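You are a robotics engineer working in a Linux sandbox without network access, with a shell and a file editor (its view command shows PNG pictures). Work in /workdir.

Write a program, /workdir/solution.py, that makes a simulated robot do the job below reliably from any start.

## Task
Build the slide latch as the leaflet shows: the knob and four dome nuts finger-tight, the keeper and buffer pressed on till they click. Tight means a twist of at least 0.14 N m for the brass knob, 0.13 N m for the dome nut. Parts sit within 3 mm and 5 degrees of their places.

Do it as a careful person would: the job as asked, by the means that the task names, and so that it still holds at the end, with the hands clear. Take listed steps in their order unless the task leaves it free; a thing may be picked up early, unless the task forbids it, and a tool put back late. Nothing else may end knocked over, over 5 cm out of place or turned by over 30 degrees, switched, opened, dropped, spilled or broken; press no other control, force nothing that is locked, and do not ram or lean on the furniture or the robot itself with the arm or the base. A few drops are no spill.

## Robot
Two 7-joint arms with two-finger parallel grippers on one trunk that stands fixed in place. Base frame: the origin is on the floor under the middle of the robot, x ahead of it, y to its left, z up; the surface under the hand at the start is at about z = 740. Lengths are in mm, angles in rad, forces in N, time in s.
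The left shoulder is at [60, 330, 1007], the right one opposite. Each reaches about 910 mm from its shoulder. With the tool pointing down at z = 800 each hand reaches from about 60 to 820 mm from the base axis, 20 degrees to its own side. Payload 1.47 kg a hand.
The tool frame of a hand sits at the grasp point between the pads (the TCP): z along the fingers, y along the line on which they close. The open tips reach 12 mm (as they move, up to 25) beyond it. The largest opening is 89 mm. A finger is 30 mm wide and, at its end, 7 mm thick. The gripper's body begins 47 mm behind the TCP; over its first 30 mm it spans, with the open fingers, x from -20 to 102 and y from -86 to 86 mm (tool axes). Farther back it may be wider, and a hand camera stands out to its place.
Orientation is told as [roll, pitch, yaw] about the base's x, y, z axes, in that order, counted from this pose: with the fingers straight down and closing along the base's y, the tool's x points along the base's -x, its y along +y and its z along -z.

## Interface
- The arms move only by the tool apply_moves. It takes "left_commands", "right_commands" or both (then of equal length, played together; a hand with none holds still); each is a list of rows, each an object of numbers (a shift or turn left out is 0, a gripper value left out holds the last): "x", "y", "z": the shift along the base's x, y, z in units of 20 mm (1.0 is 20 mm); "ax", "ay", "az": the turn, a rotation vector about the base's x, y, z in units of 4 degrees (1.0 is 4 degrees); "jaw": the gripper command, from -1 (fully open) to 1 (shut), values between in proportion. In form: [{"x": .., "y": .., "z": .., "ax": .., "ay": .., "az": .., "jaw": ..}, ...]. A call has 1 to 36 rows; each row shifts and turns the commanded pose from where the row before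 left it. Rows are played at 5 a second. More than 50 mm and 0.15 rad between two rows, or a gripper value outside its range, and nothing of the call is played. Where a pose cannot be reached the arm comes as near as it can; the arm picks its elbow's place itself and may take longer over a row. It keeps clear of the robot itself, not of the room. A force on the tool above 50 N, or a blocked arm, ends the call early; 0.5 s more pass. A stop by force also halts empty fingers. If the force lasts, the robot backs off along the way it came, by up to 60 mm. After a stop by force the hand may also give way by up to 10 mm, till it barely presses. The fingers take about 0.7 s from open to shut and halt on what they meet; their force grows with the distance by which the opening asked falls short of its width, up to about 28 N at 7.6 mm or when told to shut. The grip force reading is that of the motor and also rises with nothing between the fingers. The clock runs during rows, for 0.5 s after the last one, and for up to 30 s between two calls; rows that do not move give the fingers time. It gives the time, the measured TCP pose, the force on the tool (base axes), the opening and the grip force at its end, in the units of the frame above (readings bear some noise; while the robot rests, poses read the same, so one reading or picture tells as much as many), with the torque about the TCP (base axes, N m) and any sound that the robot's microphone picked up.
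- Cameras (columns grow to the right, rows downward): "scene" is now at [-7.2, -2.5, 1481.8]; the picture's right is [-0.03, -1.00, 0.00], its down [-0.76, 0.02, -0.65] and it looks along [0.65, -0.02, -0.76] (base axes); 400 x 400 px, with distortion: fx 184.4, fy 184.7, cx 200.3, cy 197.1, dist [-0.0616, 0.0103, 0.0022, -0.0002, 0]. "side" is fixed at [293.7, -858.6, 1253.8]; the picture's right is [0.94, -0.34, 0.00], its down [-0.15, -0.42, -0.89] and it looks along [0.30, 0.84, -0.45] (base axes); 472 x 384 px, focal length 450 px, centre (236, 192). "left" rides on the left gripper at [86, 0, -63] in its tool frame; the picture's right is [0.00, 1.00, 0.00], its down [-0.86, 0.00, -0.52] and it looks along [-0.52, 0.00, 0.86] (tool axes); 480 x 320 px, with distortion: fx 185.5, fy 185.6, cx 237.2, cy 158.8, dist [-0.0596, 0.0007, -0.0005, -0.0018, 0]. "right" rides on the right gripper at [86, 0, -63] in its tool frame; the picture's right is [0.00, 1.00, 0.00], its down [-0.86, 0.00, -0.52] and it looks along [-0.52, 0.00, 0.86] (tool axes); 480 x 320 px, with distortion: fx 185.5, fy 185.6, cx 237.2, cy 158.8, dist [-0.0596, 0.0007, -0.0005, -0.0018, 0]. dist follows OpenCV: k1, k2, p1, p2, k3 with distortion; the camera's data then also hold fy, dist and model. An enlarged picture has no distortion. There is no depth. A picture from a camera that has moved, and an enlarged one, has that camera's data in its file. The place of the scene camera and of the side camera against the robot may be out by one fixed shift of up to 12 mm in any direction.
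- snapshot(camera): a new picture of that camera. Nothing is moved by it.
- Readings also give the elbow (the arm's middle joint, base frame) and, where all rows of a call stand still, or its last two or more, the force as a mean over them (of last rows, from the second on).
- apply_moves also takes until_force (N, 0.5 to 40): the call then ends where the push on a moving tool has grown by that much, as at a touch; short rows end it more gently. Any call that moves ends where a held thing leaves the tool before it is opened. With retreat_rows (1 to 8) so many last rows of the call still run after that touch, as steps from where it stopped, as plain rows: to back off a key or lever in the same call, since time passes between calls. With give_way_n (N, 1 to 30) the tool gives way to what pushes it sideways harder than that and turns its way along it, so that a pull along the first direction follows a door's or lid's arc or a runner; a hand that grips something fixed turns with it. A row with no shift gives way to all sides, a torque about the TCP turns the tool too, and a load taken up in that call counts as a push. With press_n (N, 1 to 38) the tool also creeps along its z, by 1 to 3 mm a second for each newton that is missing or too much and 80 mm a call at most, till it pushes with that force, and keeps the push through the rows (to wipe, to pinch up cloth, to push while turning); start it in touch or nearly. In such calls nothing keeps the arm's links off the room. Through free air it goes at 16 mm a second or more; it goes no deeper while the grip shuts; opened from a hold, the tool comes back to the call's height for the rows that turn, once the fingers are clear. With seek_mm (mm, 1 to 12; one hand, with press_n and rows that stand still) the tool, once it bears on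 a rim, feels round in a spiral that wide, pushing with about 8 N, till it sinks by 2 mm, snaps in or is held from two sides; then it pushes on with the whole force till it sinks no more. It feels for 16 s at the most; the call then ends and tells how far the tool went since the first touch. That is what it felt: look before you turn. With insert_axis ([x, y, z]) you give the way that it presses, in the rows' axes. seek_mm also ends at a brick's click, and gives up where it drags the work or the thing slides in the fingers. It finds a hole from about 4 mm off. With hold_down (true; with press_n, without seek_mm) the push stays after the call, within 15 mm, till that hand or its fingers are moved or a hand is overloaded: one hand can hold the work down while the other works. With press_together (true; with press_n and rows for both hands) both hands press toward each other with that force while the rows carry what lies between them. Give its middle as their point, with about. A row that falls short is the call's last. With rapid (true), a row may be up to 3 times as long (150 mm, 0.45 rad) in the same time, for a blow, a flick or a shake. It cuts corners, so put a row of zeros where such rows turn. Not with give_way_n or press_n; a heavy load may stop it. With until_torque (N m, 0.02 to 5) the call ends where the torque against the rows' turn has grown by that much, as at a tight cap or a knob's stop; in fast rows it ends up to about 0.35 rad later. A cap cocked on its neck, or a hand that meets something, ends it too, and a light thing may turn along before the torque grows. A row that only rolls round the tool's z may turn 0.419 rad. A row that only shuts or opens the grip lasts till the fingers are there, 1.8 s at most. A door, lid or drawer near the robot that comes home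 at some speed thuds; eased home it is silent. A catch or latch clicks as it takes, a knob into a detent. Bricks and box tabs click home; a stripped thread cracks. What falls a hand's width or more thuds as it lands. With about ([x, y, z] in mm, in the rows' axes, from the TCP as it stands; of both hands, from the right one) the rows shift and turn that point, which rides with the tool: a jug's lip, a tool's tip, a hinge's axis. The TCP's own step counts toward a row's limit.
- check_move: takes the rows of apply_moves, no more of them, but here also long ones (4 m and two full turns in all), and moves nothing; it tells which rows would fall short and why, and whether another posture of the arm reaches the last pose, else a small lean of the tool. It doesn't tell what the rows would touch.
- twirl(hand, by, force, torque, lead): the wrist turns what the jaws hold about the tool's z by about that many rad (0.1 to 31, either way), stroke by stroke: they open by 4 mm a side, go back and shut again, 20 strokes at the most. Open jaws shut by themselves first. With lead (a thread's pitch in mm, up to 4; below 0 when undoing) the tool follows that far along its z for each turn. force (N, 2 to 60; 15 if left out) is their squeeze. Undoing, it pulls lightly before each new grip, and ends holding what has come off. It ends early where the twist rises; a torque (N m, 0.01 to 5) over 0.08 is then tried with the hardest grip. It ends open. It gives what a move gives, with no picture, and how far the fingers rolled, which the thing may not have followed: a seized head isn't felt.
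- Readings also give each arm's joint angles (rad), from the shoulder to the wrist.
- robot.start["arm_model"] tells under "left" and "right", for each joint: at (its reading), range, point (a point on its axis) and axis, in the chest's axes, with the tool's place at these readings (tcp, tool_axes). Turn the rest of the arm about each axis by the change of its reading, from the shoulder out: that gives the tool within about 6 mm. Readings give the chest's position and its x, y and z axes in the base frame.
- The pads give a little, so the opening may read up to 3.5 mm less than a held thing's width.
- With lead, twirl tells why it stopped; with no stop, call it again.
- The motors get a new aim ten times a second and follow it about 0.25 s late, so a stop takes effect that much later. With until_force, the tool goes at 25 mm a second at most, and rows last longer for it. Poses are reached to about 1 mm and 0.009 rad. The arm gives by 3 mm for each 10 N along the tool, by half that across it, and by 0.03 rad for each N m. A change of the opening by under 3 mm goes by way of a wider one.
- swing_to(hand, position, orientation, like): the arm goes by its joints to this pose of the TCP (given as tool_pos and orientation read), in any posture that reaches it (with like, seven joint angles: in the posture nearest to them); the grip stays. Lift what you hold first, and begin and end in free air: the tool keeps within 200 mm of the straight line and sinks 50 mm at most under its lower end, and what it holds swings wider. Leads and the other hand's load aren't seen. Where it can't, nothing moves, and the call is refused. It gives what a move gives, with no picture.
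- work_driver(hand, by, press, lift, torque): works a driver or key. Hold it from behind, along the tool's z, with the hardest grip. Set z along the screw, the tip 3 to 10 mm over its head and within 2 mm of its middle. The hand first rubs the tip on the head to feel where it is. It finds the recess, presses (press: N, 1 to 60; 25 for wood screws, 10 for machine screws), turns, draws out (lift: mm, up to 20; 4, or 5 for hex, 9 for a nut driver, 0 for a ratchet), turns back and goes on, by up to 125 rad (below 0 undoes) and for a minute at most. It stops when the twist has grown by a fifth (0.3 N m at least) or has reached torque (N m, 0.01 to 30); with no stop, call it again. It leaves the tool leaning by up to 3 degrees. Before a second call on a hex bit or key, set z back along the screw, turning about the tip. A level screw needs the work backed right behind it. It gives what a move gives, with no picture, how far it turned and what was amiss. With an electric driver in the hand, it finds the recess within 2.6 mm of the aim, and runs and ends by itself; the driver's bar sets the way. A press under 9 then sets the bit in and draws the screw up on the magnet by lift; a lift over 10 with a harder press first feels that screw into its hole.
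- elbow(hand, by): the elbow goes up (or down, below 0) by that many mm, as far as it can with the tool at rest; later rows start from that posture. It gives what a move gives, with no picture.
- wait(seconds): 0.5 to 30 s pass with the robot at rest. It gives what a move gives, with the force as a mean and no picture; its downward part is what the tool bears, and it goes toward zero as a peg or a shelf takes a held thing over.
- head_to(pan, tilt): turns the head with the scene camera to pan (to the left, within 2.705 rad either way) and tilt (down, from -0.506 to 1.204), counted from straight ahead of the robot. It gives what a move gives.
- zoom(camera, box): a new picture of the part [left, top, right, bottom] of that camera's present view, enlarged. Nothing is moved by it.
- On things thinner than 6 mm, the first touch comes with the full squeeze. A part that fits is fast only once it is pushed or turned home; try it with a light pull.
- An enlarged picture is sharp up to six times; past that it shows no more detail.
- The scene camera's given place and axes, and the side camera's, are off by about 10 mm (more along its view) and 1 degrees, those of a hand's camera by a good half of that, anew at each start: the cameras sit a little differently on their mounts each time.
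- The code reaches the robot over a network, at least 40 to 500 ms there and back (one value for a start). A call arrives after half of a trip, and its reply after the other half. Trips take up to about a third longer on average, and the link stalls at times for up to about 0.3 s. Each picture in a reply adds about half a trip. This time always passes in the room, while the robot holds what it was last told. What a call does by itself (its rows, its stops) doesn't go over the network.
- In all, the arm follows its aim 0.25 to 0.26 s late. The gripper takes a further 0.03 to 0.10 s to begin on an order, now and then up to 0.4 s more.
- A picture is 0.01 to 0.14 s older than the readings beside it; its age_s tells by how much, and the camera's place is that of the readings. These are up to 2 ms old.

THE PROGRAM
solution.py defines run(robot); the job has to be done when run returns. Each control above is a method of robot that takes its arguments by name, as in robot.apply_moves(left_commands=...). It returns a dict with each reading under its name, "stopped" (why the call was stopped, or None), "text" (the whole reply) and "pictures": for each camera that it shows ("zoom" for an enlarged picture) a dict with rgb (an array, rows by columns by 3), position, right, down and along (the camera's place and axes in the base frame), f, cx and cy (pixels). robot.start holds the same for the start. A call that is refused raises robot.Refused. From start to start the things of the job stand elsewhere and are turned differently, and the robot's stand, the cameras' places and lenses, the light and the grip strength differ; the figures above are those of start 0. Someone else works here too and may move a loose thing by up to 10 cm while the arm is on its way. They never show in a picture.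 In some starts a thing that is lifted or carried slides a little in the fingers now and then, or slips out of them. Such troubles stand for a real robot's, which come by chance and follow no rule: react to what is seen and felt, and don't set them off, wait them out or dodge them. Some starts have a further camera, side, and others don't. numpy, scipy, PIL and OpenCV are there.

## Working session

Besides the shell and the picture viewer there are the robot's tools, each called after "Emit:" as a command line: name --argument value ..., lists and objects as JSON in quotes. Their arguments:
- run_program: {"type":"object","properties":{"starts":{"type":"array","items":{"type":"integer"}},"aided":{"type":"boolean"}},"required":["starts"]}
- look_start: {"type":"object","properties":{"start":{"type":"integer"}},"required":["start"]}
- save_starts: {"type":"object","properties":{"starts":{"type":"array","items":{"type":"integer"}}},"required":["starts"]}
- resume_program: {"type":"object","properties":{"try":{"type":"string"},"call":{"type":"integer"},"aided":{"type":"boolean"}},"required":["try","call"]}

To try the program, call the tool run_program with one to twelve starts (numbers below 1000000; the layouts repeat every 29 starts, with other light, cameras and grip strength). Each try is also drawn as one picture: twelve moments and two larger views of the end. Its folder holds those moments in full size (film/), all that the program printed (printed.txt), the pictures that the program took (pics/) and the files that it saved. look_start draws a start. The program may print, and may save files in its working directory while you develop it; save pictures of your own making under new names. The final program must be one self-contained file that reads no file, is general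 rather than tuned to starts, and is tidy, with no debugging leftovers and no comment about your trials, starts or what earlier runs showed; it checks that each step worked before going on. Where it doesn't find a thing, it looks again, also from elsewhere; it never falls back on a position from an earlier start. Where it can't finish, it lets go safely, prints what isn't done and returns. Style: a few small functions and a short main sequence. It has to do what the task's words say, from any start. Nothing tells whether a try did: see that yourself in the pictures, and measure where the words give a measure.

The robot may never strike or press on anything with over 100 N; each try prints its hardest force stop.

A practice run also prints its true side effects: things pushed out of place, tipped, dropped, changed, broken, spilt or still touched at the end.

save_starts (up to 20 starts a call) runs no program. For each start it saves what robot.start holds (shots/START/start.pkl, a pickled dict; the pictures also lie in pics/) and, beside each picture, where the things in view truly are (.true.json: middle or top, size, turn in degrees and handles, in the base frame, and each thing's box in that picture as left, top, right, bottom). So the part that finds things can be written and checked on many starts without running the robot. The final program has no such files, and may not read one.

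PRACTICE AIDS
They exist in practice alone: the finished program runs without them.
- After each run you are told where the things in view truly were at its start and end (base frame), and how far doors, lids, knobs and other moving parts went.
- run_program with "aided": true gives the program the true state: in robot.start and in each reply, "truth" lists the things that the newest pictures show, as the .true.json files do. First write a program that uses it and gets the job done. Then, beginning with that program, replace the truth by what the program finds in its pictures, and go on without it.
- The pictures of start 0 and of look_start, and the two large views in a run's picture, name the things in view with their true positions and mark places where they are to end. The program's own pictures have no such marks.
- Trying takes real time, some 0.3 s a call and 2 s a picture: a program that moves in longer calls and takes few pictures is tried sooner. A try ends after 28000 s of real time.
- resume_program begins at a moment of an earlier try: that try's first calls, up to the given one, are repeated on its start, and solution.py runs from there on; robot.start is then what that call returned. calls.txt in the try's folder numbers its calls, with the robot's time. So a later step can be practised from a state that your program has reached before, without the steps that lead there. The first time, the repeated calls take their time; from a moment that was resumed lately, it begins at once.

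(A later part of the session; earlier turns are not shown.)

```bash
cd /workdir && cat dev/src/3_* dev/src/4_*
```

```text
# ---------------------------------------------------------------- vision

MAP_SIZE = (900, 1400)


def on_map(points):
    """Column and row on the map of the table, which shows it as the robot faces it."""
    return (700, 1050) - np.asarray(points)[..., 1::-1]


def paint(picture, pixels, value):
    cv2.fillConvexPoly(picture, cv2.convexHull(np.round(pixels).astype(np.int32)), value)


def disc(size):
    return cv2.getStructuringElement(cv2.MORPH_ELLIPSE, (size, size))


def morph(mask, operation, size):
    return cv2.morphologyEx(np.uint8(mask), operation, disc(size)) > 0


def grown(mask, margin):
    return morph(mask, cv2.MORPH_DILATE, 2 * margin + 1)


def hidden(hulls, points, eye):
    """Which of the points lie behind one of the convex hulls, seen from the eye."""
    behind = np.zeros(len(points), bool)
    for planes in hulls:
        start = points @ planes[:, :3].T + planes[:, 3] + 0.25
        end = eye @ planes[:, :3].T + planes[:, 3] + 0.25
        crossing = start / np.where(start == end, 1, start - end)
        enter = np.where(start > 0, np.where(end <= 0, crossing, 2), 0).max(1)
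        leave = np.where((start <= 0) & (end > 0), crossing, 1).min(1)
        behind |= enter < leave
    return behind


class View:
    """An enlarged picture, the camera's pose and the solids that may stand in the way."""

    def __init__(self, rgb, focal, centre, camera, screens=()):
        self.rgb, self.focal, self.centre, self.camera = rgb, focal, centre, camera
        self.size = np.array(rgb.shape[1::-1])
        self.screens = list(screens)

    @cached_property
    def hulls(self):
        return [ConvexHull(corners).equations for corners in self.screens]

    def pixels(self, points, pose=np.eye(4)):
        seen = carry(inv(self.camera) @ pose, points)
        return seen[..., :2] / np.maximum(seen[..., 2:], 1) * self.focal + self.centre

    def scale(self, pose):
        """Pixels per mm at this pose."""
        return self.focal / (inv(self.camera) @ pose)[2, 3]

    def ground(self, pixel, z):
        """The point at height z that this pixel shows."""
        ray = self.camera[:3, :3] @ np.r_[(pixel - self.centre) / self.focal, 1]
        return self.camera[:3, 3] + ray * (z - self.camera[2, 3]) / ray[2]

    def colours(self, pixels):
        pixels = np.asarray(pixels, np.float32)
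        return cv2.remap(self.rgb, pixels[..., 0], pixels[..., 1], cv2.INTER_CUBIC, borderMode=cv2.BORDER_REPLICATE)

    def inside(self, pixels, border=4):
        return ((pixels > border) & (pixels < self.size - border)).all(-1)

    def covered(self, solids):
        """A mask of the pixels that these solids cover."""
        mask = np.zeros(self.rgb.shape[:2], np.uint8)
        for corners in solids:
            paint(mask, self.pixels(corners), 1)
        return mask > 0

    def from_above(self):
        """The same sight redrawn on the map of the table, a pixel to the mm, and a mask of what it shows."""
        eye = self.camera[:3, 3]
        camera = frame(*eye, -PI / 2, 0, PI)
        top = View(np.zeros(MAP_SIZE), eye[2] - TABLE_Z, on_map(eye), camera, self.screens)
        corners = box((500, 600), (0, 100), (TABLE_Z,))
        warp = cv2.getPerspectiveTransform(*(view.pixels(corners).astype(np.float32) for view in (self, top)))
        top.rgb = cv2.warpPerspective(self.rgb, warp, MAP_SIZE[::-1], borderMode=cv2.BORDER_REPLICATE)
        shown = cv2.warpPerspective(np.float32(~self.covered(self.screens)), warp, MAP_SIZE[::-1]) > 0.99
        return top, shown

    def contour(self, shape, pose):
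        """The shape's points that show as edges, their pixels and the edges' normals."""
        eye = (inv(pose) @ self.camera)[:3, 3]
        sight = eye - shape.points
        sight /= norm(sight, axis=1, keepdims=True)
        facing = np.abs((sight * shape.ways).sum(1))
        shown = np.where(shape.skin, facing < 0.034, facing < 0.96) & self.inside(self.pixels(shape.points, pose))
        tangents = np.where(shape.skin[:, None], np.cross(shape.ways, sight), shape.ways)[shown]
        points = shape.points[shown]
        shown = ~hidden(shape.hulls, points, eye) & ~hidden(self.hulls, carry(pose, points), self.camera[:3, 3])
        points, pixels = points[shown], self.pixels(points[shown], pose)
        along = self.pixels(points + 0.1 * tangents[shown], pose) - pixels
        return points, pixels, along[:, ::-1] * (-1, 1) / norm(along, axis=1, keepdims=True)

    def edge_offsets(self, pixels, normals, reach):
        """How far along each normal the likeliest edge lies, in pixels, and how strong it is."""
        steps = np.arange(-np.ceil(reach) - 1, np.ceil(reach) + 1.1, 0.5)
        lines = pixels[:, None] + normals[:, None] * steps[:, None]
        sideways = normals[:, None, ::-1] * (1, -1)
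        profile = np.mean([self.colours(lines + sideways * shift) for shift in (-2, -1, 0, 1, 2)], 0)
        slope, steps = norm(profile[:, 2:] - profile[:, :-2], axis=2), steps[2:-2]
        before, here, after = slope[:, :-2], slope[:, 1:-1], slope[:, 2:]
        merit = np.sqrt(here) * (here > before) * (here >= after) * np.exp(-(steps / reach) ** 2)
        best = np.arange(len(pixels)), merit.argmax(1)
        vertex = (before - after)[best] / np.minimum((before - 2 * here + after)[best], -1e-6) / 4
        return steps[best[1]] + np.clip(vertex, -0.5, 0.5), here[best] * (merit[best] > 0)

    def edge_field(self, shrink):
        """The local edge direction as cosine and sine of twice its angle, faded out where there is no edge."""
        small = cv2.resize(self.rgb, None, fx=shrink, fy=shrink, interpolation=cv2.INTER_AREA)
        across, down = (cv2.Sobel(small, -1, *order) / 8 for order in ((1, 0), (0, 1)))
        tensor = np.dstack([(across ** 2 - down ** 2).sum(2), 2 * (across * down).sum(2)])
        field = tensor / ((across ** 2 + down ** 2).sum(2, keepdims=True) + 25)
        return cv2.GaussianBlur(field, (0, 0), 0.7)


def search(shape, view, guesses, radius):
    """The guess whose edges, shifted by up to radius mm, match the picture best: (score, shifted pose)."""
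    shrink = min(1.0, 1.3 / view.scale(guesses[0]))
    span = int(radius * view.scale(guesses[0]) * shrink) + 1
    field = np.pad(view.edge_field(shrink), ((span + 1, span + 1), (span + 1, span + 1), (0, 0)))
    best = -1.0, guesses[0]
    for guess in guesses:
        _, pixels, normals = view.contour(shape, guess)
        if len(pixels) < 12:
            continue
        doubled = np.c_[normals[:, 0] ** 2 - normals[:, 1] ** 2, 2 * normals.prod(1)].astype(np.float32)
        scores = sum(field[v + 1:v + 2 * span + 2, u + 1:u + 2 * span + 2] @ way
                     for (u, v), way in zip(((pixels + 0.5) * shrink).astype(int), doubled)) / (len(pixels) + 10)
        if scores.max() > best[0]:
            shift = (np.array(np.unravel_index(scores.argmax(), scores.shape))[::-1] - span) / shrink
            middle = carry(guess, shape.points.mean(0))
            best = scores.max(), shifted(guess, view.ground(view.pixels(middle) + shift, middle[2]) - middle)
    return best


def fit(shape, views, placed, spread, reaches, x=0.0):
    """Finds the unknowns x for which the shape at placed(x, view) lies on the edges in the views.

    spread is each unknown's likely size; reaches tells round by round how far to look for an edge, in mm.
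    Gives x and the share of the contour that was matched.
    """
    spread = np.array(spread, float)
    x, matched = x + 0 * spread, [[False]]
    for reach in reaches:
        rows, gaps, matched = [np.diag(1 / spread)], [-x / spread], [[False] * 5]
        for view in views:
            pose = placed(x, view)
            points, pixels, normals = view.contour(shape, pose)
            if not len(points):
                continue
            scale = view.scale(pose)
            offsets, strength = view.edge_offsets(pixels, normals, max(2.0, reach * scale))
            slopes = [((view.pixels(points, placed(x + step, view)) - pixels) * normals).sum(1) / 1e-4
                      for step in np.eye(len(x)) * 1e-4]
            weight = np.sqrt(np.minimum(strength / 8, 1) * (strength > 1.5)) / (1 + (2 * offsets / scale / reach) ** 2)
            rows.append(np.transpose(slopes) * weight[:, None] / scale / reach)
            gaps.append(offsets * weight / scale / reach)
            matched.append((strength > 2) & (np.abs(offsets) < max(1.0, 0.4 * scale)))
        x = x + np.linalg.lstsq(np.vstack(rows), np.concatenate(gaps), rcond=None)[0]
    return x, np.concatenate(matched).mean()


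def refine(shape, views, pose, spread, reaches=(2, 1.5, 1, 1, 0.7, 0.5, 0.5)):
    """The pose that fits the views best, near the given one, and the share of the contour that was matched."""
    x, share = fit(shape, views, lambda x, view: pose @ nudge(x), spread, reaches)
    return pose @ nudge(x), share


# ---------------------------------------------------------------- arms

DOWN = np.diag([-1.0, 1.0, -1.0, 1.0])
CAMERA_ON_TOOL = frame(86, 0, -63, pitch=-0.5438) @ frame(yaw=PI / 2)
REACH = 636  # from shoulder to wrist, with the elbow still a little bent
FULL_OPENING = 89
PLUMB = [0, 0, -1]


class Link:
    """The robot, its newest readings and all that it has heard."""

    def __init__(self, robot):
        self.robot = robot
        self.state = robot.start
        self.sounds = []
        self.arms = [Arm(self, "right"), Arm(self, "left")]

    def call(self, control, **arguments):
        try:
            reply = getattr(self.robot, control)(**arguments)
        except self.robot.Refused as refusal:
            raise Trouble(f"{control} was refused: {refusal}") from None
        if "left_tool_pos" in reply:
            self.state = reply
        self.sounds += str(reply.get("heard", "")).replace(",", " ").split()
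        return reply


class Arm:
    def __init__(self, link, side):
        self.link, self.side = link, side
        self.sign = 1 if side == "left" else -1
        self.shoulder = np.array([60, 330 * self.sign, 1007.0])
        self.rest = frame(340, 480 * self.sign, 985, PI) @ DOWN
        self.mount = CAMERA_ON_TOOL
        self.load = None

    def read(self, name):
        return np.array(self.link.state[f"{self.side}_{name}"], float)

    @property
    def pose(self):
        return frame(*self.read("tool_pos"), *self.read("orientation")[::-1]) @ DOWN

    @property
    def opening(self):
        return float(self.read("width"))

    def heading(self, point):
        return np.arctan2(point[1] - self.shoulder[1], point[0] - self.shoulder[0])

    def spin(self, pose):
        """The wrist's turn at a pose: 0 with the camera on the far side, and at its stops near +-PI."""
        return wrap(yaw_of(pose @ DOWN) - self.heading(pose[:3, 3]) - PI)

    def stretch(self, pose):
        """The distance from shoulder to wrist that a pose needs."""
        way = carry(pose, (0, 0, -246.8)) - self.shoulder
        along = way @ pose[:3, 2]
        return np.hypot(along, norm(way - along * pose[:3, 2]) - 76)

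    def reaches(self, pose):
        return 190 < self.stretch(pose) < REACH and abs(self.spin(pose)) < 2.45 and pose[1, 3] * self.sign > -260

    def drawn_in(self, pose):
        """The pose, shifted toward the shoulder if it is out of reach."""
        heading = self.heading(pose[:3, 3])
        return shifted(pose, min(0, REACH + 4 - self.stretch(pose)) * np.array([np.cos(heading), np.sin(heading), 0]))

    def path(self, target, step, start=None):
        """Poses from here to the target, turning the way that the wrist's stops allow."""
        start = self.pose if start is None else start
        wound = self.sign * self.read("joint angles")[6]
        turn = self.spin(target) - wound - wrap(self.spin(start) - wound)
        turn += self.heading(target[:3, 3]) - self.heading(start[:3, 3])
        leans = [turn_between(frame(yaw=yaw_of(pose @ DOWN)), pose @ DOWN) for pose in (start, target)]
        leans = [lean @ frame(yaw=yaw_of(pose @ DOWN))[:3, :3] for lean, pose in zip(leans, (start, target))]
        shift = shift_between(start, target)
        count = int(max(norm(shift) / step, (abs(turn) + norm(leans[1] - leans[0])) / 0.14)) + 1
        return [frame(*start[:3, 3] + shift * share, yaw_of(start @ DOWN) + turn * share)
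                @ nudge(np.r_[0, 0, 0, leans[0] + (leans[1] - leans[0]) * share]) @ DOWN
                for share in np.linspace(0, 1, count + 1)[1:]]

    def play(self, steps, **options):
        """Plays the steps, each a pose of the tool or an opening of the jaws; gives the reason if it was stopped."""
        rows, pose = [], self.pose
        for step in steps:
            if np.isscalar(step):
                rows.append({"jaw": float(np.clip(1 - 2 * step / FULL_OPENING, -1, 1))})
            else:
                move = np.r_[shift_between(pose, step) / 20, np.degrees(turn_between(pose, step)) / 4]
                rows.append(dict(zip(("x", "y", "z", "ax", "ay", "az"), move.tolist())))
                pose = step
        for first in range(0, len(rows), 36):
            reply = self.link.call("apply_moves", **{f"{self.side}_commands": rows[first:first + 36]}, **options)
            if reply["stopped"]:
                return reply["stopped"]
        return None

    def follow(self, poses, opening=None):
        """Goes through the poses in free air, and makes sure that it arrives."""
        stopped = self.play(poses if opening is None or abs(opening - self.opening) < 1.5 else [opening] + poses)
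        if not stopped and norm(shift_between(self.pose, poses[-1])) > 4:
            stopped = self.play(self.path(poses[-1], 20))
        if stopped or norm(shift_between(self.pose, poses[-1])) > 8 or norm(turn_between(self.pose, poses[-1])) > 0.08:
            raise Trouble(f"the {self.side} hand did not get where it should ({stopped or 'out of reach'})")

    def move(self, target, step=45):
        self.follow([self.drawn_in(pose) for pose in self.path(target, step)])

    def settle(self, target, tolerance):
        """Works off what is left of the way to the target."""
        for gain in (1, 0.8, 0.7, 0.6, 0.6):
            shift, turn = shift_between(self.pose, target), turn_between(self.pose, target)
            if norm(shift * (1, 1, 0.7)) < tolerance and norm(turn) < 0.014:
                break
            self.follow([turned(shifted(self.pose, gain * shift), self.pose[:3, 3], gain * turn)])

    def feel(self, target, force, step=1.2):
        """Goes toward the target till something resists with this force; tells whether anything did."""
        stopped = self.play(self.path(target, step), until_force=force)
        if stopped and "left the tool" in stopped:
            raise Trouble("the part left the fingers")
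        return bool(stopped)

    def relax(self):
        """Gives way till the tool bears next to no force."""
        for _ in range(4):
            force = self.read("contact_force")
            if norm(force) > 3.5:
                self.play([shifted(self.pose, force * (0.12, 0.12, 0.25))])

    def set_jaws(self, opening):
        self.play([opening])

    @property
    def tangled(self):
        return np.abs(self.read("joint angles")[[2, 4]]).max() > 1.2

    def untangle(self):
        """Swings to rest in the posture with the elbow up."""
        like = [-self.sign * self.heading(self.rest[:3, 3]), -0.3, 0, 2.4, 0, 1.0, 0]
        self.link.call("swing_to", hand=self.side, position=self.rest[:3, 3].tolist(), orientation=[0, 0, PI], like=like)

    def look(self, points, screens=()):
        """An enlarged picture of these points from the hand's camera."""
        self.link.call("wait", seconds=0.5)
        camera, lens = self.pose @ self.mount, self.link.robot.start["pictures"][self.side]
        seen = carry(inv(camera), points)
        flat = seen[:, :2] / np.maximum(seen[:, 2:], 1)
        square = np.minimum((flat ** 2).sum(1, keepdims=True), 3)
        pixels = flat * (1 + lens["dist"][0] * square + lens["dist"][1] * square ** 2) * lens["f"]
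        size = np.array(lens["rgb"].shape[1::-1])
        low, high = (np.clip(corner + (lens["cx"], lens["cy"]), 0, size) for corner in (pixels.min(0), pixels.max(0)))
        half = size / 2 * np.clip(((high - low) / size).max(), 1 / 6, 0.9)
        middle = np.clip((low + high) / 2, half, size - half)
        reply = self.link.call("zoom", camera=self.side, box=np.r_[middle - half, middle + half].tolist())
        fingers = [carry(self.pose, solid) for solid in finger_solids(self.opening, 0.7)]
        picture = reply["pictures"]["zoom"]
        rgb = cv2.GaussianBlur(picture["rgb"].astype(np.float32), (0, 0), 0.8)
        return View(rgb, picture["f"], np.array([picture["cx"], picture["cy"]]) - 0.5, camera, fingers + list(screens))

    def viewpoint(self, point, distance, spin=0.0, tilt=0.0):
        """A tool pose from which the camera sees the point clear of the fingers, leaning as the reach demands."""
        heading = self.heading(point)
        pose = frame(yaw=heading + PI + spin, pitch=tilt) @ DOWN
        pose[:3, 3] = point - carry(pose @ self.mount, (0, -0.2 * distance, distance))
        for lean in np.arange(0, 0.9, 0.05):
            leant = turned(pose, point, lean * np.array([np.sin(heading), -np.cos(heading), 0]))
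            if self.stretch(leant) < REACH - 10:
                return leant
        raise Trouble(f"the {self.side} hand cannot get a look at {np.round(point)}")
```

```bash
cd /workdir && cat dev/src/5_* dev/src/6_* dev/src/7_*
```

```text
# ---------------------------------------------------------------- the base and the cameras

def find_base(arm):
    """Looks over the table till it sees the base; gives its rough pose."""
    for y in (-100, -300, 100):
        arm.move(frame(400, y, 1080, 0, -0.3) @ DOWN)
        view = arm.look(box((440, 830), (y - 230, y + 320), (PLATE_Z,)))
        guesses = [frame(630, y + 45, PLATE_Z, yaw - PI / 2) for yaw in np.arange(-0.15, 0.16, 0.03)]
        _, rough = search(BASE, view.from_above()[0], guesses, 220)
        base, share = max((sight_base(view, rough @ frame(yaw=yaw)) for yaw in (0, PI)), key=lambda found: found[1])
        if share > 0.7:
            return frame(*view.ground(view.pixels(base[:3, 3]), PLATE_Z), yaw_of(base))
    raise Trouble("the base was not found")


def sight_base(view, base):
    """Where the base seems to be in a view whose camera pose is only roughly known, and how well it matches."""
    best = base, 0.0
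    for z in (0, 5, -5, 10, -10, 15, -15):
        _, rough = search(BASE, view, [base @ frame(z=z, yaw=yaw) for yaw in (-0.02, -0.01, 0, 0.01, 0.02)], 25)
        found = refine(BASE, [view], rough, (3, 3, 5, 0.01, 0.01, 0.02), (3, 3, 2, 2, 1.5, 1.5, 1, 1, 0.7, 0.5, 0.5))
        best = max(best, found, key=lambda found: found[1])
        if best[1] > 0.85:
            break
    return best


def calibrate(arm, base, doubt):
    """Sets the pose of the hand's camera from views of the base; gives the base's pose, in doubt by so many mm."""
    spread = np.r_[6, 6, 6, 0.015, 0.015, 0.015, doubt * np.array([1, 1, 0.05, 0.002])]
    x, marks = 0 * spread, []

    def placed(x, view):
        return view.camera @ inv(view.camera @ nudge(x[:6])) @ base @ frame(*x[6:])

    def gaps(x):
        return np.concatenate([x / spread] + [(view.pixels(points[::20], placed(x, view)) - pixels[::20]).ravel()
                                              for view, (points, pixels, _) in marks])

    for along, spin, tilt, distance in calibration_looks(arm, base):
        arm.move(arm.viewpoint(carry(base, (along, 0, 10)), distance, spin, tilt))
        view = arm.look(carry(base, box((along - 70, along + 70), (-40, 40), (0,))))
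        seen, share = sight_base(view, placed(x, view))
        if share > 0.7:
            marks.append((view, view.contour(BASE, seen)))
            x = least_squares(gaps, x, x_scale=spread, loss="soft_l1").x
    x, share = fit(BASE, [view for view, _ in marks], placed, spread, (1, 0.7, 0.5, 0.5, 0.5), x)
    debug('calibrated', arm.side, len(marks), round(share, 2), x * np.r_[1, 1, 1, 1e3, 1e3, 1e3, 1, 1, 1, 1e3])
    if len(marks) < 3 or share < 0.7:
        raise Trouble(f"the {arm.side} camera could not be set against the base")
    arm.mount = arm.mount @ nudge(x[:6])
    return base @ frame(*x[6:])


def calibration_looks(arm, base):
    """Where along the base to look, with which spin and tilt of the hand, and from how far."""
    near = 90 * np.sign(arm.sign * base[1, 0])
    far = -near if arm.sign * base[1, 3] > -50 else 0
    return ((near / 3, 0, 0.5, 230), (near / 3, -1.7 * arm.sign, 0.1, 190), (far, 0, 0, 180), (near, 0, 0, 180),
            (near / 3, 1.7 * arm.sign, 0.1, 190))
# ---------------------------------------------------------------- what lies on the table

class Sight:
    """A view redrawn on the map and sorted into bare table and all else."""

    def __init__(self, view):
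        self.view = view
        self.top, shown = view.from_above()
        log = np.log(np.maximum(self.top.rgb, 0) + 10)
        light, green, warm = log.mean(2), log @ np.float32([-0.5, 1, -0.5]), log @ np.float32([0.5, 0, -0.5])
        plain = shown & (np.abs(warm) < 0.25) & (light > 4)
        if plain.sum() < 500:
            raise Trouble("no table in view")
        plain &= green >= np.percentile(green[plain], 60)
        light, green, warm = (tone - np.median(tone[plain]) for tone in (light, green, warm))
        edgy = morph(np.hypot(cv2.Sobel(light, -1, 1, 0), cv2.Sobel(light, -1, 0, 1)) > 0.45, cv2.MORPH_CLOSE, 5)
        odd = (np.hypot(green, warm / 1.5) > 0.052) | (light < -0.7) | (light > 0.45) | edgy
        shown = morph(shown, cv2.MORPH_ERODE, 7)
        odd = morph(morph(odd & shown, cv2.MORPH_CLOSE, 3), cv2.MORPH_OPEN, 5)
        table = np.zeros(MAP_SIZE, np.uint8)
        paint(table, np.argwhere(morph(shown & ~odd, cv2.MORPH_OPEN, 13) | plain & ~shown)[:, ::-1], 1)
        self.frame = shown & table.any(0)
        self.beyond = ~np.maximum.accumulate(shown)
        self.pale = self.frame & odd & (light > -0.25)
        self.shown = shown & morph(table, cv2.MORPH_ERODE, 5)
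        self.odd = self.shown & odd
        red, brass = (warm > 0.2) & (green < -0.25), (warm > 0.13) & (green > -0.1)
        self.colours = {"red": red, "brass": brass, "dark": (light < -0.25) & ~red & ~brass, "grey": ~red & ~brass}

    def outline(self, part):
        return grown(self.top.covered(part.solids), 1)

    def overlap(self, part):
        """How well the part's outline and colour agree with what is not bare table."""
        outline = self.outline(part)
        seen = outline & self.shown
        whole = seen.sum() > 0.6 * outline.sum() and self.view.inside(self.view.pixels(part.surroundings(6))).all()
        if not whole or self.colours[part.kind.colour][seen].mean() < 0.3:
            return 0.0
        return (seen & self.odd).sum() / (seen | self.odd & grown(outline, 8)).sum()

    def recognise(self, blob):
        """The part that explains the blob best, if any does."""
        best, found = 0.58, None
        for kind in KINDS:
            for guesses in self.guesses(kind, blob):
                for radius in (1, 0.25 * np.sqrt(blob.sum()) + 8):
                    part = Part(kind, search(kind.shape, self.view, guesses, radius)[1])
                    share = locate(part, self.view, radius / 10)
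                    score = self.overlap(part) * (0.6 + 0.4 * share)
                    debug("    ?", kind.name, part.pose[:2, 3], round(score, 2), round(share, 2), round(self.overlap(part), 2))
                    if score > best:
                        best, found = score, part
        return found

    def guesses(self, kind, blob):
        """Poses in which a part of this kind might make up the blob, in a list for each way that it can lie."""
        middle, sides, angle = cv2.minAreaRect(cv2.findNonZero(np.uint8(blob)))
        size = np.ptp(kind.bounds, axis=0)
        if not 0.7 < max(sides) / size.max() < 2.2 + 15 / size.max() or self.colours[kind.colour][blob].mean() < 0.2:
            return []
        if size[1] > 60:
            yaws = -np.radians(angle + 90 * (sides[1] > sides[0])) + np.arange(-7, 8) * 2.2 / size[1]
        else:
            yaws = np.arange(0, kind.period + 0.01, 0.13)
        x, y, _ = self.top.ground(np.array(middle), TABLE_Z + size[2] / 2)
        return [[frame(x, y, TABLE_Z, yaw) for yaw in yaws]]

    def parts(self):
        """Finds the parts, and strikes them from what is unexplained."""
        found, waiting = [], blobs(self.odd)
        while waiting:
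            blob = waiting.pop()
            part = self.recognise(blob)
            if part:
                found.append(part)
                self.odd &= ~grown(self.outline(part), 3)
                waiting += blobs(blob & morph(self.odd, cv2.MORPH_OPEN, 9))
        return found


def blobs(mask, least=130, most=9000):
    count, labels, stats, _ = cv2.connectedComponentsWithStats(np.uint8(mask))
    return [labels == label for label in range(1, count) if least < stats[label, cv2.CC_STAT_AREA] < most]


def locate(part, view, doubt=3.0):
    """Fits the pose of a part that lies on something level to the view; gives the share of its edges found."""
    start = part.pose

    def placed(x, _):
        return turned(shifted(start, (x[0], x[1], 0)), start[:3, 3] + (x[0], x[1], 0), (0, 0, x[2]))

    x, share = fit(part.kind.shape, [view], placed, (doubt, doubt, 0.05), (2, 1.5, 1, 1, 0.7, 0.5, 0.5))
    part.pose = placed(x, view)
    return share


def spot(part, view, radius=10):
    """Finds the part anew within the radius of where it was; gives the share of its edges found."""
    step = min(0.13, 2 / np.ptp(part.kind.bounds, axis=0).max())
    guesses = [part.pose @ frame(yaw=step * count) for count in (range(-4, 5) if part.kind.period else [0])]
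    options = [Part(part.kind, search(part.kind.shape, view, guesses, within)[1]) for within in (1, 4, radius)]
    shares = [locate(option, view) for option in options]
    part.pose = options[np.argmax(shares)].pose
    return max(shares)


class Bench:
    """What is known of the table: the base, the parts built in, the loose ones and all else that stands there."""

    def __init__(self, base):
        self.base = base
        self.built, self.loose = [], []
        self.table, self.clutter, self.card = np.zeros((3,) + MAP_SIZE, bool)

    def fixed(self, without=None):
        """The solids of the base and of what is built on it."""
        built = (part.solids for part in self.built if part is not without)
        return sum(built, [carry(self.base, solid) for solid in BASE.solids])

    def solids(self, without=None):
        return sum((part.solids for part in self.loose if part is not without), self.fixed(without))

    def scan(self, view):
        """Takes in all that the view shows."""
        sight = Sight(view)
        found = sight.parts()
        kept = [part for part in self.loose if (sight.odd | ~sight.shown)[sight.outline(part)].mean() > 0.6]
        self.loose = found + kept
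        rest = ~grown(sight.top.covered(sum((part.solids for part in self.loose), [])), 4)
        card = morph(morph(sight.pale & rest, cv2.MORPH_CLOSE, 3), cv2.MORPH_OPEN, 9)
        card[int(on_map(self.base[:3, 3])[1]) - 60:] = False
        self.card[sight.frame] = False
        for blob in blobs(card, 2000, np.inf):
            self.card |= blob & (grown(blob, 3) & sight.beyond).any()
        self.clutter[sight.shown] = morph(sight.odd & rest, cv2.MORPH_OPEN, 7)[sight.shown]
        self.table |= sight.shown

    def heights(self, without=None):
        """The map of how high things stand. The leaflets lean back from their feet."""
        heights = np.float32(TABLE_Z + 25 * self.clutter)
        behind = np.cumsum(np.maximum.accumulate(self.card[::-1]), 0)[::-1]
        heights = np.maximum(heights, np.float32(TABLE_Z + (behind > 0) * np.minimum(20 + 2.9 * behind, 275)))
        for corners in sorted(self.solids(without), key=lambda corners: corners[:, 2].max()):
            paint(heights, on_map(corners), corners[:, 2].max())
        return heights


def map_values(picture, points):
    columns, rows = np.clip(np.round(on_map(points)), 0, np.subtract(MAP_SIZE[::-1], 1)).astype(int).T
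    return picture[rows, columns]


def clearance(heights, pose, points):
    """How far the points, carried by the pose, stay above all that stands on the table."""
    points = carry(pose, points)
    return (points[:, 2] - map_values(heights, points)).min()
# ---------------------------------------------------------------- planning

TILTS = 0, 0.06, 0.12, -0.12, 0.18, 0.24, -0.24, 0.3, 0.36, -0.36, 0.48, 0.6
FIRST_TURN = PI / 6  # by which a thread is started
DETOUR = 3.5  # the cost of setting a part down and taking it up again


@dataclass
class Grip:
    """A hand at a handle, turned about the part's axis and tilted about the line on which the fingers close."""
    arm: Arm
    handle: Handle
    turn: float
    tilt: float
    aside: float = 0  # how far it is shifted along the pads
    play: float = 10  # by how much the open jaws are wider than the handle

    @property
    def opening(self):
        return min(self.handle.width + self.play, FULL_OPENING)

    @cached_property
    def pose(self):
        """The tool's pose in the frame of the part."""
        height = self.handle.tips + 15 * abs(np.sin(self.tilt))
        aside = np.clip(np.clip(30 * self.tilt, -8, 8) + self.aside, -self.handle.slack, self.handle.slack)
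        return (frame(0, 0, height, self.turn + self.handle.yaw + PI / 2)
                @ frame(-aside, self.handle.offset, pitch=self.tilt) @ DOWN @ frame(z=-tip_depth(self.handle.width)))


class Room:
    """The room that the things on the table leave for a hand."""

    def __init__(self, bench, without=None):
        heights = bench.heights(without)
        self.tight, self.ample, self.wide = (cv2.dilate(heights, disc(size)) for size in (3, 9, 25))

    def cost(self, arm, pose, opening):
        """How awkward a pose of the tool is; infinite if it is out of reach or the hand would touch something."""
        points = hand_points(round(opening))
        if not (arm.reaches(pose) and arm.reaches(raised(pose, 25))) or clearance(self.tight, pose, points) < 0:
            return np.inf
        cramped = clearance(self.ample, pose, points) < 0
        across = min(0, arm.sign * pose[1, 3]) / 200
        return 0.6 * cramped + 0.3 * across ** 2 + 0.1 * arm.spin(pose) ** 2 + 0.4 * (arm.stretch(pose) / REACH) ** 12

    def grip_cost(self, grip, pose):
        return self.cost(grip.arm, pose @ grip.pose, grip.opening)

    def best_turn(self, arm, kind, hold, width, pose):
        """Of all poses of a held part that serve as well as this one, the easiest to bring it to: (cost, pose)."""
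        threaded = kind.joint == "thread"
        poses = [pose @ frame(yaw=turn) for turn in (np.arange(12) * FIRST_TURN if threaded else kind.turns)]
        costs = np.array([self.cost(arm, pose @ inv(hold), width + 10) for pose in poses])
        costs = np.maximum(costs, np.roll(costs, threaded))
        return costs.min(), poses[costs.argmin()]


@dataclass
class Plan:
    cost: float
    part: Part
    grip: Grip
    direct: bool  # whether this grip can take the part to its seat


def plan_pick(arms, room, part, seat):
    """The best way to take a loose part."""
    kind, best = part.kind, Plan(np.inf, part, None, False)
    for aside, tilt, arm, handle in product((0, 7, -7, 15, -15, 22, -22), TILTS, arms, kind.handles):
        cost = (3 if tilt > 0 else -5) * tilt + 0.12 * abs(aside)
        onward, suits = DETOUR, handle is kind.handles[0] and abs(tilt) < 0.4
        if cost + 0.3 + DETOUR * (not suits) > best.cost:
            continue
        if suits:
            hold = inv(Grip(arm, handle, 0, tilt, aside).pose)
            onward = min(onward, room.best_turn(arm, kind, hold, handle.width, seat)[0])
        for turn, play in product(kind.turns, (18, 10, 6)):
            grip = Grip(arm, handle, turn, tilt, aside, play)
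            total = cost + room.grip_cost(grip, part.pose) + 5 / (grip.opening - handle.width) + onward
            if total < best.cost:
                best = Plan(total, part, grip, onward < DETOUR)
    return best


def plan_spot(arms, bench, load, seat):
    """A free place on the table from which the held part can be taken to its seat."""
    room, kind = Room(bench), load.part.kind
    ideal = min(bench.base[0, 3] - 130, 520), bench.base[1, 3] / 2, TABLE_Z
    footprint = lattice(kind.bounds * (1, 1, 0), 6)
    table = morph(bench.table, cv2.MORPH_ERODE, 41)
    shifts = sorted(box(np.arange(-200, 101, 20), np.arange(-300, 301, 20), (0,)), key=norm)
    for shift, yaw in product(shifts, (0, PI / 4, -PI / 4, PI / 2)):
        place = frame(*ideal + shift, yaw_of(seat) + yaw)
        if map_values(table, carry(place, footprint)).all() and clearance(room.wide, place, footprint) >= 0:
            cost, place = load.best_turn(room, place)
            if cost < 1 and plan_pick(arms, room, Part(kind, place), seat).direct:
                return place
    raise Trouble(f"there is no room to set the {kind.name} down")


def plan_strokes(arms, room, part):
    """The grip at which strokes round a threaded part begin, and the angle of each stroke."""
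    options = []
    for arm, tilt in product(arms, (0, 0.06, 0.12, 0.18, 0.24, 0.3, 0.36)):
        grips = [Grip(arm, part.kind.handles[0], turn, tilt) for turn in np.arange(12) * PI / 6]
        costs = [room.grip_cost(grip, part.pose) for grip in grips]
        for first, count in product(range(0, 12, 2 if part.kind.period else 1), (2, 4, 6, 8)):
            swept = [(first - step) % 12 for step in range(count + 1)]
            spins = [arm.spin(part.pose @ grips[index].pose) for index in swept]
            if (np.diff(spins) < 0).all():
                cost = max(costs[index] for index in swept) + 8 * tilt + 6 / count
                options.append((cost, grips[first], count * PI / 6))
    cost, grip, angle = min(options, key=lambda option: option[0])
    if cost == np.inf:
        raise Trouble(f"no hand can turn the {part.kind.name}")
    return grip, angle
```

```bash
cd /workdir && cat dev/src/8_* dev/src/9_*
```

```text
# ---------------------------------------------------------------- moving and looking about

def travel(arm, bench, target, opening=None):
    """Takes the hand and its load to the target, above all that stands in the way."""
    for other in arm.link.arms:
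        if other is not arm:
            park(other, bench)
    points, gap, step = hand_points(round(opening or arm.opening)), 35, 35
    if arm.load:
        points, gap, step = np.vstack([points, carry(arm.load.hold, lattice(arm.load.part.kind.bounds, 6))]), 18, 20
    heights = Room(bench).wide
    poses = [arm.pose] + arm.path(target, step)
    needs = np.array([pose[2, 3] + max(0, gap - clearance(heights, pose, points)) for pose in poses])
    apart = np.abs(np.arange(len(poses)) - np.arange(len(poses))[:, None])
    levels = (needs - 0.8 * step * np.maximum(apart - 1, 0)).max(1)
    way = [raised(pose, level - pose[2, 3]) for pose, level in zip(poses, levels)]
    down = [raised(target, height) for height in np.arange(0, levels[-1] - target[2, 3], 0.8 * step)[::-1]]
    arm.follow([arm.drawn_in(pose) for pose in arm.path(way[0], step) + way[1:] + down], opening)


def park(arm, bench):
    if norm(shift_between(arm.pose, arm.rest)) > 30:
        travel(arm, bench, arm.rest)
    if arm.tangled:
        arm.untangle()


def look_down(arms, bench, x, y, height=340):
    """Scans the table around a place from above."""
    arm = min(arms, key=lambda arm: abs(y - arm.shoulder[1]))
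    pose = frame(yaw=PI, pitch=0.35) @ DOWN
    pose[:3, 3] = (x, y, TABLE_Z + height) - (pose @ arm.mount)[:3, 3]
    travel(arm, bench, pose, 60)
    bench.scan(arm.look(carry(arm.pose @ arm.mount, box((-70, 70), (-80, 20), (100,))), bench.fixed()))


def survey(arms, bench, columns=(-170, 50, 270), rows=(60, -160), height=340):
    for index, column in enumerate(columns):
        for row in rows[::(-1) ** index]:
            look_down(arms, bench, bench.base[0, 3] + row, bench.base[1, 3] + column, height)
    debug("survey", [(part.kind.name, *part.pose[:2, 3].round().astype(int).tolist()) for part in bench.loose])


def find(arms, bench, kind):
    """The loose parts of a kind. If none is known, it looks closer at what is unexplained, then all over."""
    def known():
        return [part for part in bench.loose if part.kind is kind]

    for blob in sorted(blobs(bench.clutter, 100, 6000), key=np.sum):
        if not known():
            row, column = ndimage.center_of_mass(blob)
            look_down(arms, bench, 1050 - row, 700 - column, 250)
    if not known():
        survey(arms, bench, (-260, -100, 60, 220, 380), (110, -50, -210), 290)
    if not known():
        raise Trouble(f"no {kind.name} is to be seen")
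    return known()


# ---------------------------------------------------------------- taking and leaving parts

HOVER = 40


@dataclass
class Load:
    """A part in a hand, and its pose in the tool frame."""
    arm: Arm
    part: Part
    hold: np.ndarray
    width: float
    share: float  # how much of its edges showed when it was taken

    @property
    def pose(self):
        return self.arm.pose @ self.hold

    def tool_for(self, pose):
        return pose @ inv(self.hold)

    def best_turn(self, room, pose):
        return room.best_turn(self.arm, self.part.kind, self.hold, self.width, pose)

    def check(self):
        if abs(self.arm.opening - self.width) > 3:
            raise Trouble(f"the {self.part.kind.name} has left the fingers")

    def look(self, bench):
        """Looks whether the part has slid or swung between the pads."""
        self.check()
        part, tool = Part(self.part.kind, self.pose), self.arm.pose
        view = self.arm.look(part.surroundings(10), bench.solids())
        tool, pivot = self.arm.pose, frame(z=tip_depth(self.width) - 4)

        def slid(x):
            return pivot @ nudge(x) @ inv(pivot) @ self.hold

        best = 0.0, self.hold
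        for drop, swing in product((0, 2.5, 5), (0, 0.1, -0.1, 0.22, -0.22)):
            start = np.array([0, 0, drop, 0, swing, 0])
            x, share = fit(part.kind.shape, [view], lambda x, _: tool @ slid(start + x), (0.2, 0.2, 1, 0.003, 0.03, 0.003),
                           (1.5, 1, 1, 0.7, 0.5, 0.5))
            best = max(best, (share - 0.06 * start.any() - 0.01 * drop - 0.3 * abs(swing), slid(start + x)), key=lambda found: found[0])
            if best[0] > self.share - 0.06:
                break
        debug("  in hand", round(best[0], 2), round(self.share, 2), (best[1] - self.hold)[:3, 3], 1000 * turn_between(self.hold, best[1]))
        if best[0] < min(0.5, 0.7 * self.share):
            raise Trouble(f"the {part.kind.name} sits askew in the fingers")
        self.hold = best[1]

    def bring(self, bench, pose, height):
        """Carries the part to this height over the pose, or one that looks the same; gives that pose."""
        room = Room(bench)
        for _ in range(3):
            cost, pose = self.best_turn(room, pose)
            if cost == np.inf:
                break
            hold = self.hold
            travel(self.arm, bench, self.tool_for(raised(pose, height)))
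            self.look(bench)
            if norm(shift_between(hold, self.hold)) < 1.5 and norm(turn_between(hold, self.hold)) < 0.04:
                return pose
        raise Trouble(f"the {self.part.kind.name} cannot be put down as it is held")

    def release(self):
        self.arm.relax()
        self.part.pose = self.pose
        self.arm.set_jaws(self.width + 10)
        self.arm.load = None
        self.arm.move(raised(self.arm.pose, HOVER), 15)


def approach(arms, bench, kind, seat):
    """Brings a hand over a part of this kind and looks till the part is seen twice in one place; gives the plan."""
    plan = min((plan_pick(arms, Room(bench, part), part, seat) for part in find(arms, bench, kind)),
               key=lambda plan: plan.cost)
    part, arm = plan.part, plan.grip.arm
    if arm.tangled:
        park(arm, bench)
    for looks in range(5):
        if plan.cost == np.inf:
            raise Trouble(f"no hand can get at the {kind.name}")
        arm, before = plan.grip.arm, part.pose
        travel(arm, bench, raised(part.pose @ plan.grip.pose, HOVER), plan.grip.opening)
        share = spot(part, arm.look(part.surroundings(14), bench.solids(part)))
        debug("  spot", kind.name, arm.side, part.pose[:2, 3], round(share, 2), (part.pose - before)[:2, 3], round(yaw_of(inv(before) @ part.pose), 2), 'tilt', plan.grip.tilt, 'cost', round(plan.cost, 1))
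        if share < 0.5:
            bench.loose.remove(part)
            raise Trouble(f"the {kind.name} is not where it was")
        room = Room(bench, part)
        if room.grip_cost(plan.grip, part.pose) > room.grip_cost(plan.grip, before) + 0.5:
            plan = plan_pick(arms, room, part, seat)
        elif looks and norm(shift_between(before, part.pose)) < 1.5:
            return plan
    raise Trouble(f"the {kind.name} does not lie still")


def close_on(arm, target):
    """Lowers the open hand from just above the target, and shuts it there."""
    arm.settle(raised(target, min(HOVER, arm.pose[2, 3] - target[2, 3])), 1.2)
    if arm.feel(raised(target, 2), 5, 3):
        raise Trouble("something is in the fingers' way")
    arm.settle(target, 0.8)
    arm.set_jaws(0)


def take(bench, part, grip):
    """Takes the part, from just above it."""
    arm = grip.arm
    close_on(arm, part.pose @ grip.pose)
    if abs(arm.opening - grip.handle.width) > 2.5:
        raise Trouble(f"the fingers missed the {part.kind.name}")
    before = part.pose
    share = spot(part, arm.look(part.surroundings(10), bench.solids(part)), 8)
    debug("  taken", arm.opening, arm.read("finger_force"), round(share, 2), (inv(arm.pose) @ part.pose - inv(grip.pose))[:3, 3], (inv(arm.pose) @ before - inv(grip.pose))[:3, 3])
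    if share < 0.5:
        raise Trouble(f"the {part.kind.name} is not between the pads as it should be")
    bench.loose.remove(part)
    arm.load = Load(arm, part, inv(arm.pose) @ part.pose, arm.opening, share)
    return arm.load


def set_aside(arms, bench, load, seat):
    """Sets the part down on a free place of the table."""
    place = plan_spot(arms, bench, load, seat)
    debug("  aside", place[:2, 3])
    try:
        place = load.bring(bench, place, 12)
    except Trouble:
        load.check()
    load.arm.feel(load.tool_for(raised(place, -12)), 4)
    load.release()
    load.part.pose = frame(*load.part.pose[:2, 3], TABLE_Z, yaw_of(load.part.pose))
    bench.loose.append(load.part)


# ---------------------------------------------------------------- joining

def lower(load, seat, force=5):
    """Lowers the part till it meets something; gives its height over the seat."""
    load.arm.feel(raised(load.arm.pose, seat[2, 3] - load.pose[2, 3] - 2 - force / 3), force, 1)
    load.check()
    debug("  lower", force, (load.pose - seat)[:3, 3], load.arm.read("contact_force"), load.arm.link.sounds[-1:])
    return load.pose[2, 3] - seat[2, 3]


def seek(load):
    """Feels round for the hole, with the part bearing on its rim."""
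    reply = load.arm.play([load.arm.pose], press_n=9, seek_mm=3, insert_axis=PLUMB)
    debug("  seek", reply)
    load.arm.relax()


def holds(arm):
    """Tries a light pull."""
    push = max(0.0, arm.read("contact_force")[2])
    held = arm.feel(raised(arm.pose, 6 + 0.3 * push), 5.5 + push, 0.6)
    debug("  pull", held, push)
    return held


def drop_in(load, seat):
    if lower(load, seat) < 1.3:
        return True
    seek(load)
    return lower(load, seat) < 1.6


def start_thread(load, seat):
    lower(load, seat, 4)
    turns = [turned(load.arm.pose, load.pose[:3, 3], (0, 0, -turn)) for turn in np.linspace(0, FIRST_TURN, 6)]
    load.arm.play(turns, press_n=4, insert_axis=PLUMB)
    debug("  turned", (load.pose - seat)[:3, 3], load.arm.read("contact_force"))
    return holds(load.arm)


def click_in(load, seat):
    sounds = load.arm.link.sounds
    sounds.clear()
    for force in (5, 9, 12, 15):
        if "snap" not in sounds[-1:] and lower(load, seat, force) > 3 and force == 12:
            seek(load)
    return holds(load.arm) and "snap" in sounds[-1:]


JOINTS = {"loose": drop_in, "thread": start_thread, "snap": click_in}


def join(bench, load, seat):
    """Puts the part on its seat and lets go."""
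    kind, arm = load.part.kind, load.arm
    for _ in range(3):
        seat = load.bring(bench, seat, kind.entry + 8)
        arm.move(load.tool_for(raised(seat, kind.entry)), 5)
        arm.settle(load.tool_for(raised(seat, kind.entry)), 0.6)
        if JOINTS[kind.joint](load, seat):
            load.release()
            return
        arm.move(raised(arm.pose, kind.entry + 8), 5)
    raise Trouble(f"the {kind.name} does not go onto its seat")


# ---------------------------------------------------------------- screwing

TIGHT = 0.19


def twist(arm, axis):
    """The torque in N m with which the hand tightens what it holds."""
    lever = (arm.pose[:3, 3] - axis) / 1000
    return (arm.read("ft_torque") + np.cross(lever, arm.read("contact_force")))[2]


class Stroke:
    """A hand's way round the axis of a threaded part."""

    def __init__(self, grip, part, angle):
        self.grip, self.arm, self.angle = grip, grip.arm, angle
        self.axis, self.start = part.pose[:3, 3], part.pose @ grip.pose

    @property
    def done(self):
        return wrap(yaw_of(self.start @ DOWN) - yaw_of(self.arm.pose @ DOWN) - self.angle / 2) + self.angle / 2

    def arc(self, end, step):
        turns = np.linspace(self.done, end, int(abs(end - self.done) / step) + 2)[1:]
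        return [turned(self.start, self.axis, (0, 0, -turn)) for turn in turns]

    def twist(self):
        """The torque in N m with which the hand tightens the part."""
        lever = (self.arm.pose[:3, 3] - self.axis) / 1000
        return (self.arm.read("ft_torque") + np.cross(lever, self.arm.read("contact_force")))[2]

    def regrip(self):
        self.arm.play(self.arc(0, 0.35) + [self.start] * 2 + [0], rapid=True)

    def turn(self):
        """Turns the part to the end of the stroke, or till it is tight, and lets go; tells whether it is tight."""
        for _ in range(4):
            way = self.arc(self.angle, 0.3)
            if not self.arm.play(way + way[-1:] * 2 + [self.grip.opening], until_torque=0.15, rapid=True):
                return False
            tight = self.creep()
            if tight or self.done > self.angle - 0.05:
                break
        self.arm.set_jaws(self.grip.opening)
        return tight

    def creep(self):
        """Turns on bit by bit while the twist grows; tells whether it has got up to TIGHT."""
        twists = []
        while self.done < self.angle + 0.5 and len(twists) < 16 and (len(twists) < 5 or np.mean(twists[-3:]) > 0.04):
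            self.arm.play(self.arc(self.done + 0.045, 1))
            twists.append(self.twist())
            if len(twists) > 2 and np.mean(twists[-3:]) > TIGHT:
                debug("  creep", round(self.done, 2), np.array(twists), self.arm.opening)
                return True
        debug("  creep in vain", round(self.done, 2), np.array(twists), self.arm.opening)
        return False


def tighten(arms, bench, part):
    """Runs a started nut or knob down its thread, stroke by stroke, till it is tight."""
    grip, angle = plan_strokes(arms, Room(bench, part), part)
    arm, stroke = grip.arm, Stroke(grip, part, angle)
    debug("  strokes", arm.side, grip.tilt, round(np.degrees(angle)))
    travel(arm, bench, raised(stroke.start, HOVER), grip.opening)
    close_on(arm, stroke.start)
    for count in range(int(7 * 2 * PI / angle)):
        if abs(arm.opening - grip.handle.width) > 3.2:
            raise Trouble(f"the fingers missed the {part.kind.name}")
        debug("    stroke", count, arm.opening, arm.read("contact_force"), (arm.pose - stroke.start)[:3, 3])
        tight = stroke.turn()
        part.pose = frame(*stroke.axis, yaw_of(arm.pose @ inv(grip.pose)))
        if tight:
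            debug("  tight after", round((count * angle + stroke.done) / 2 / PI, 2), "turns")
            arm.move(raised(arm.pose, HOVER), 15)
            return arm
        stroke.regrip()
    raise Trouble(f"the {part.kind.name} does not come tight")
# ---------------------------------------------------------------- the job

def inspect(arm, bench, part):
    """Looks at a part on the base; gives its pose and the share of its edges found."""
    view = arm.look(part.surroundings(10), bench.solids(part))
    pose, share = refine(part.kind.shape, [view], part.pose, (1, 1, 1, 0.01, 0.01, 0.03))
    debug("  seen", round(share, 2), (pose - part.pose)[:3, 3], 1000 * turn_between(part.pose, pose))
    return pose, share


def place(arms, bench, kind, seat):
    """Fetches a part and puts it on its seat, by way of the table if the first grip does not suit."""
    for _ in range(3):
        plan = approach(arms, bench, kind, seat)
        load = take(bench, plan.part, plan.grip)
        if plan.direct:
            join(bench, load, seat)
            part = load.part
            part.pose = frame(*seat[:3, 3], yaw_of(part.pose))
            bench.built.append(part)
            if kind.joint != "thread":
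                inspect(load.arm, bench, part)
            return part
        set_aside(arms, bench, load, seat)
    raise Trouble(f"no grip on the {kind.name} suits its seat")


def recover(arms, bench, seat):
    """Frees the hands and looks over the table where they were."""
    for arm in arms:
        if norm(shift_between(arm.pose, arm.rest)) > 30:
            x, y, _ = arm.pose[:3, 3]
            arm.relax()
            if arm.load and abs(arm.opening - arm.load.width) < 3:
                set_aside(arms, bench, arm.load, seat)
            arm.load = None
            arm.set_jaws(min(arm.opening + 10, FULL_OPENING))
            look_down(arms, bench, x, y, 300)


def persist(action, arms, bench, seat, *arguments):
    """Tries the action again after each trouble, six times in all."""
    for attempt in range(4):
        try:
            if attempt:
                recover(arms, bench, seat)
            return action(arms, bench, *arguments)
        except Trouble as trouble:
            print(f"Trouble: {trouble}.")
    raise Trouble("giving up")


def set_up(arms):
    """Finds the base, sets both hands' cameras against it and looks over the table."""
    right, left = arms
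    left.move(left.rest)
    bench = Bench(calibrate(right, find_base(right), 10))
    park(right, bench)
    calibrate(left, bench.base, 0.05)
    debug("base", bench.base[:3, 3], 1000 * (yaw_of(bench.base) + PI / 2))
    survey(arms, bench, (270, 50, -170))
    return bench


def stud_seat(arms, bench, seat):
    """The knob's seat, moved along with the bar as that lies now."""
    bar = next(part for part in bench.built if part.kind is BAR)
    arm = min(arms, key=lambda arm: abs(seat[1, 3] - arm.shoulder[1]))
    travel(arm, bench, arm.viewpoint(seat[:3, 3], 170))
    view = arm.look(bar.surroundings(15), bench.solids(bar))
    before = bar.pose
    share = spot(bar, view, 25)
    debug("  bar", round(share, 2), (bar.pose - before)[:3, 3])
    along = (inv(seat) @ bar.pose)[0, 3]
    bar.pose = shifted(before, shift_between(before, seat @ frame(along)) * (1, 1, 0))
    return seat @ frame(along)


def run(robot):
    arms = Link(robot).arms
    bench = set_up(arms)
    try:
        for kind, seat in STEPS:
            seat = bench.base @ seat
            debug("STEP", kind.name, seat[:2, 3], "t", arms[0].link.state["clock"])
            if kind is KNOB:
                seat = stud_seat(arms, bench, seat)
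            part = persist(place, arms, bench, seat, kind, seat)
            if kind.joint == "thread":
                inspect(persist(tighten, arms, bench, seat, part), bench, part)
    except Trouble as trouble:
        print(trouble)
    for arm in arms:
        park(arm, bench)
```

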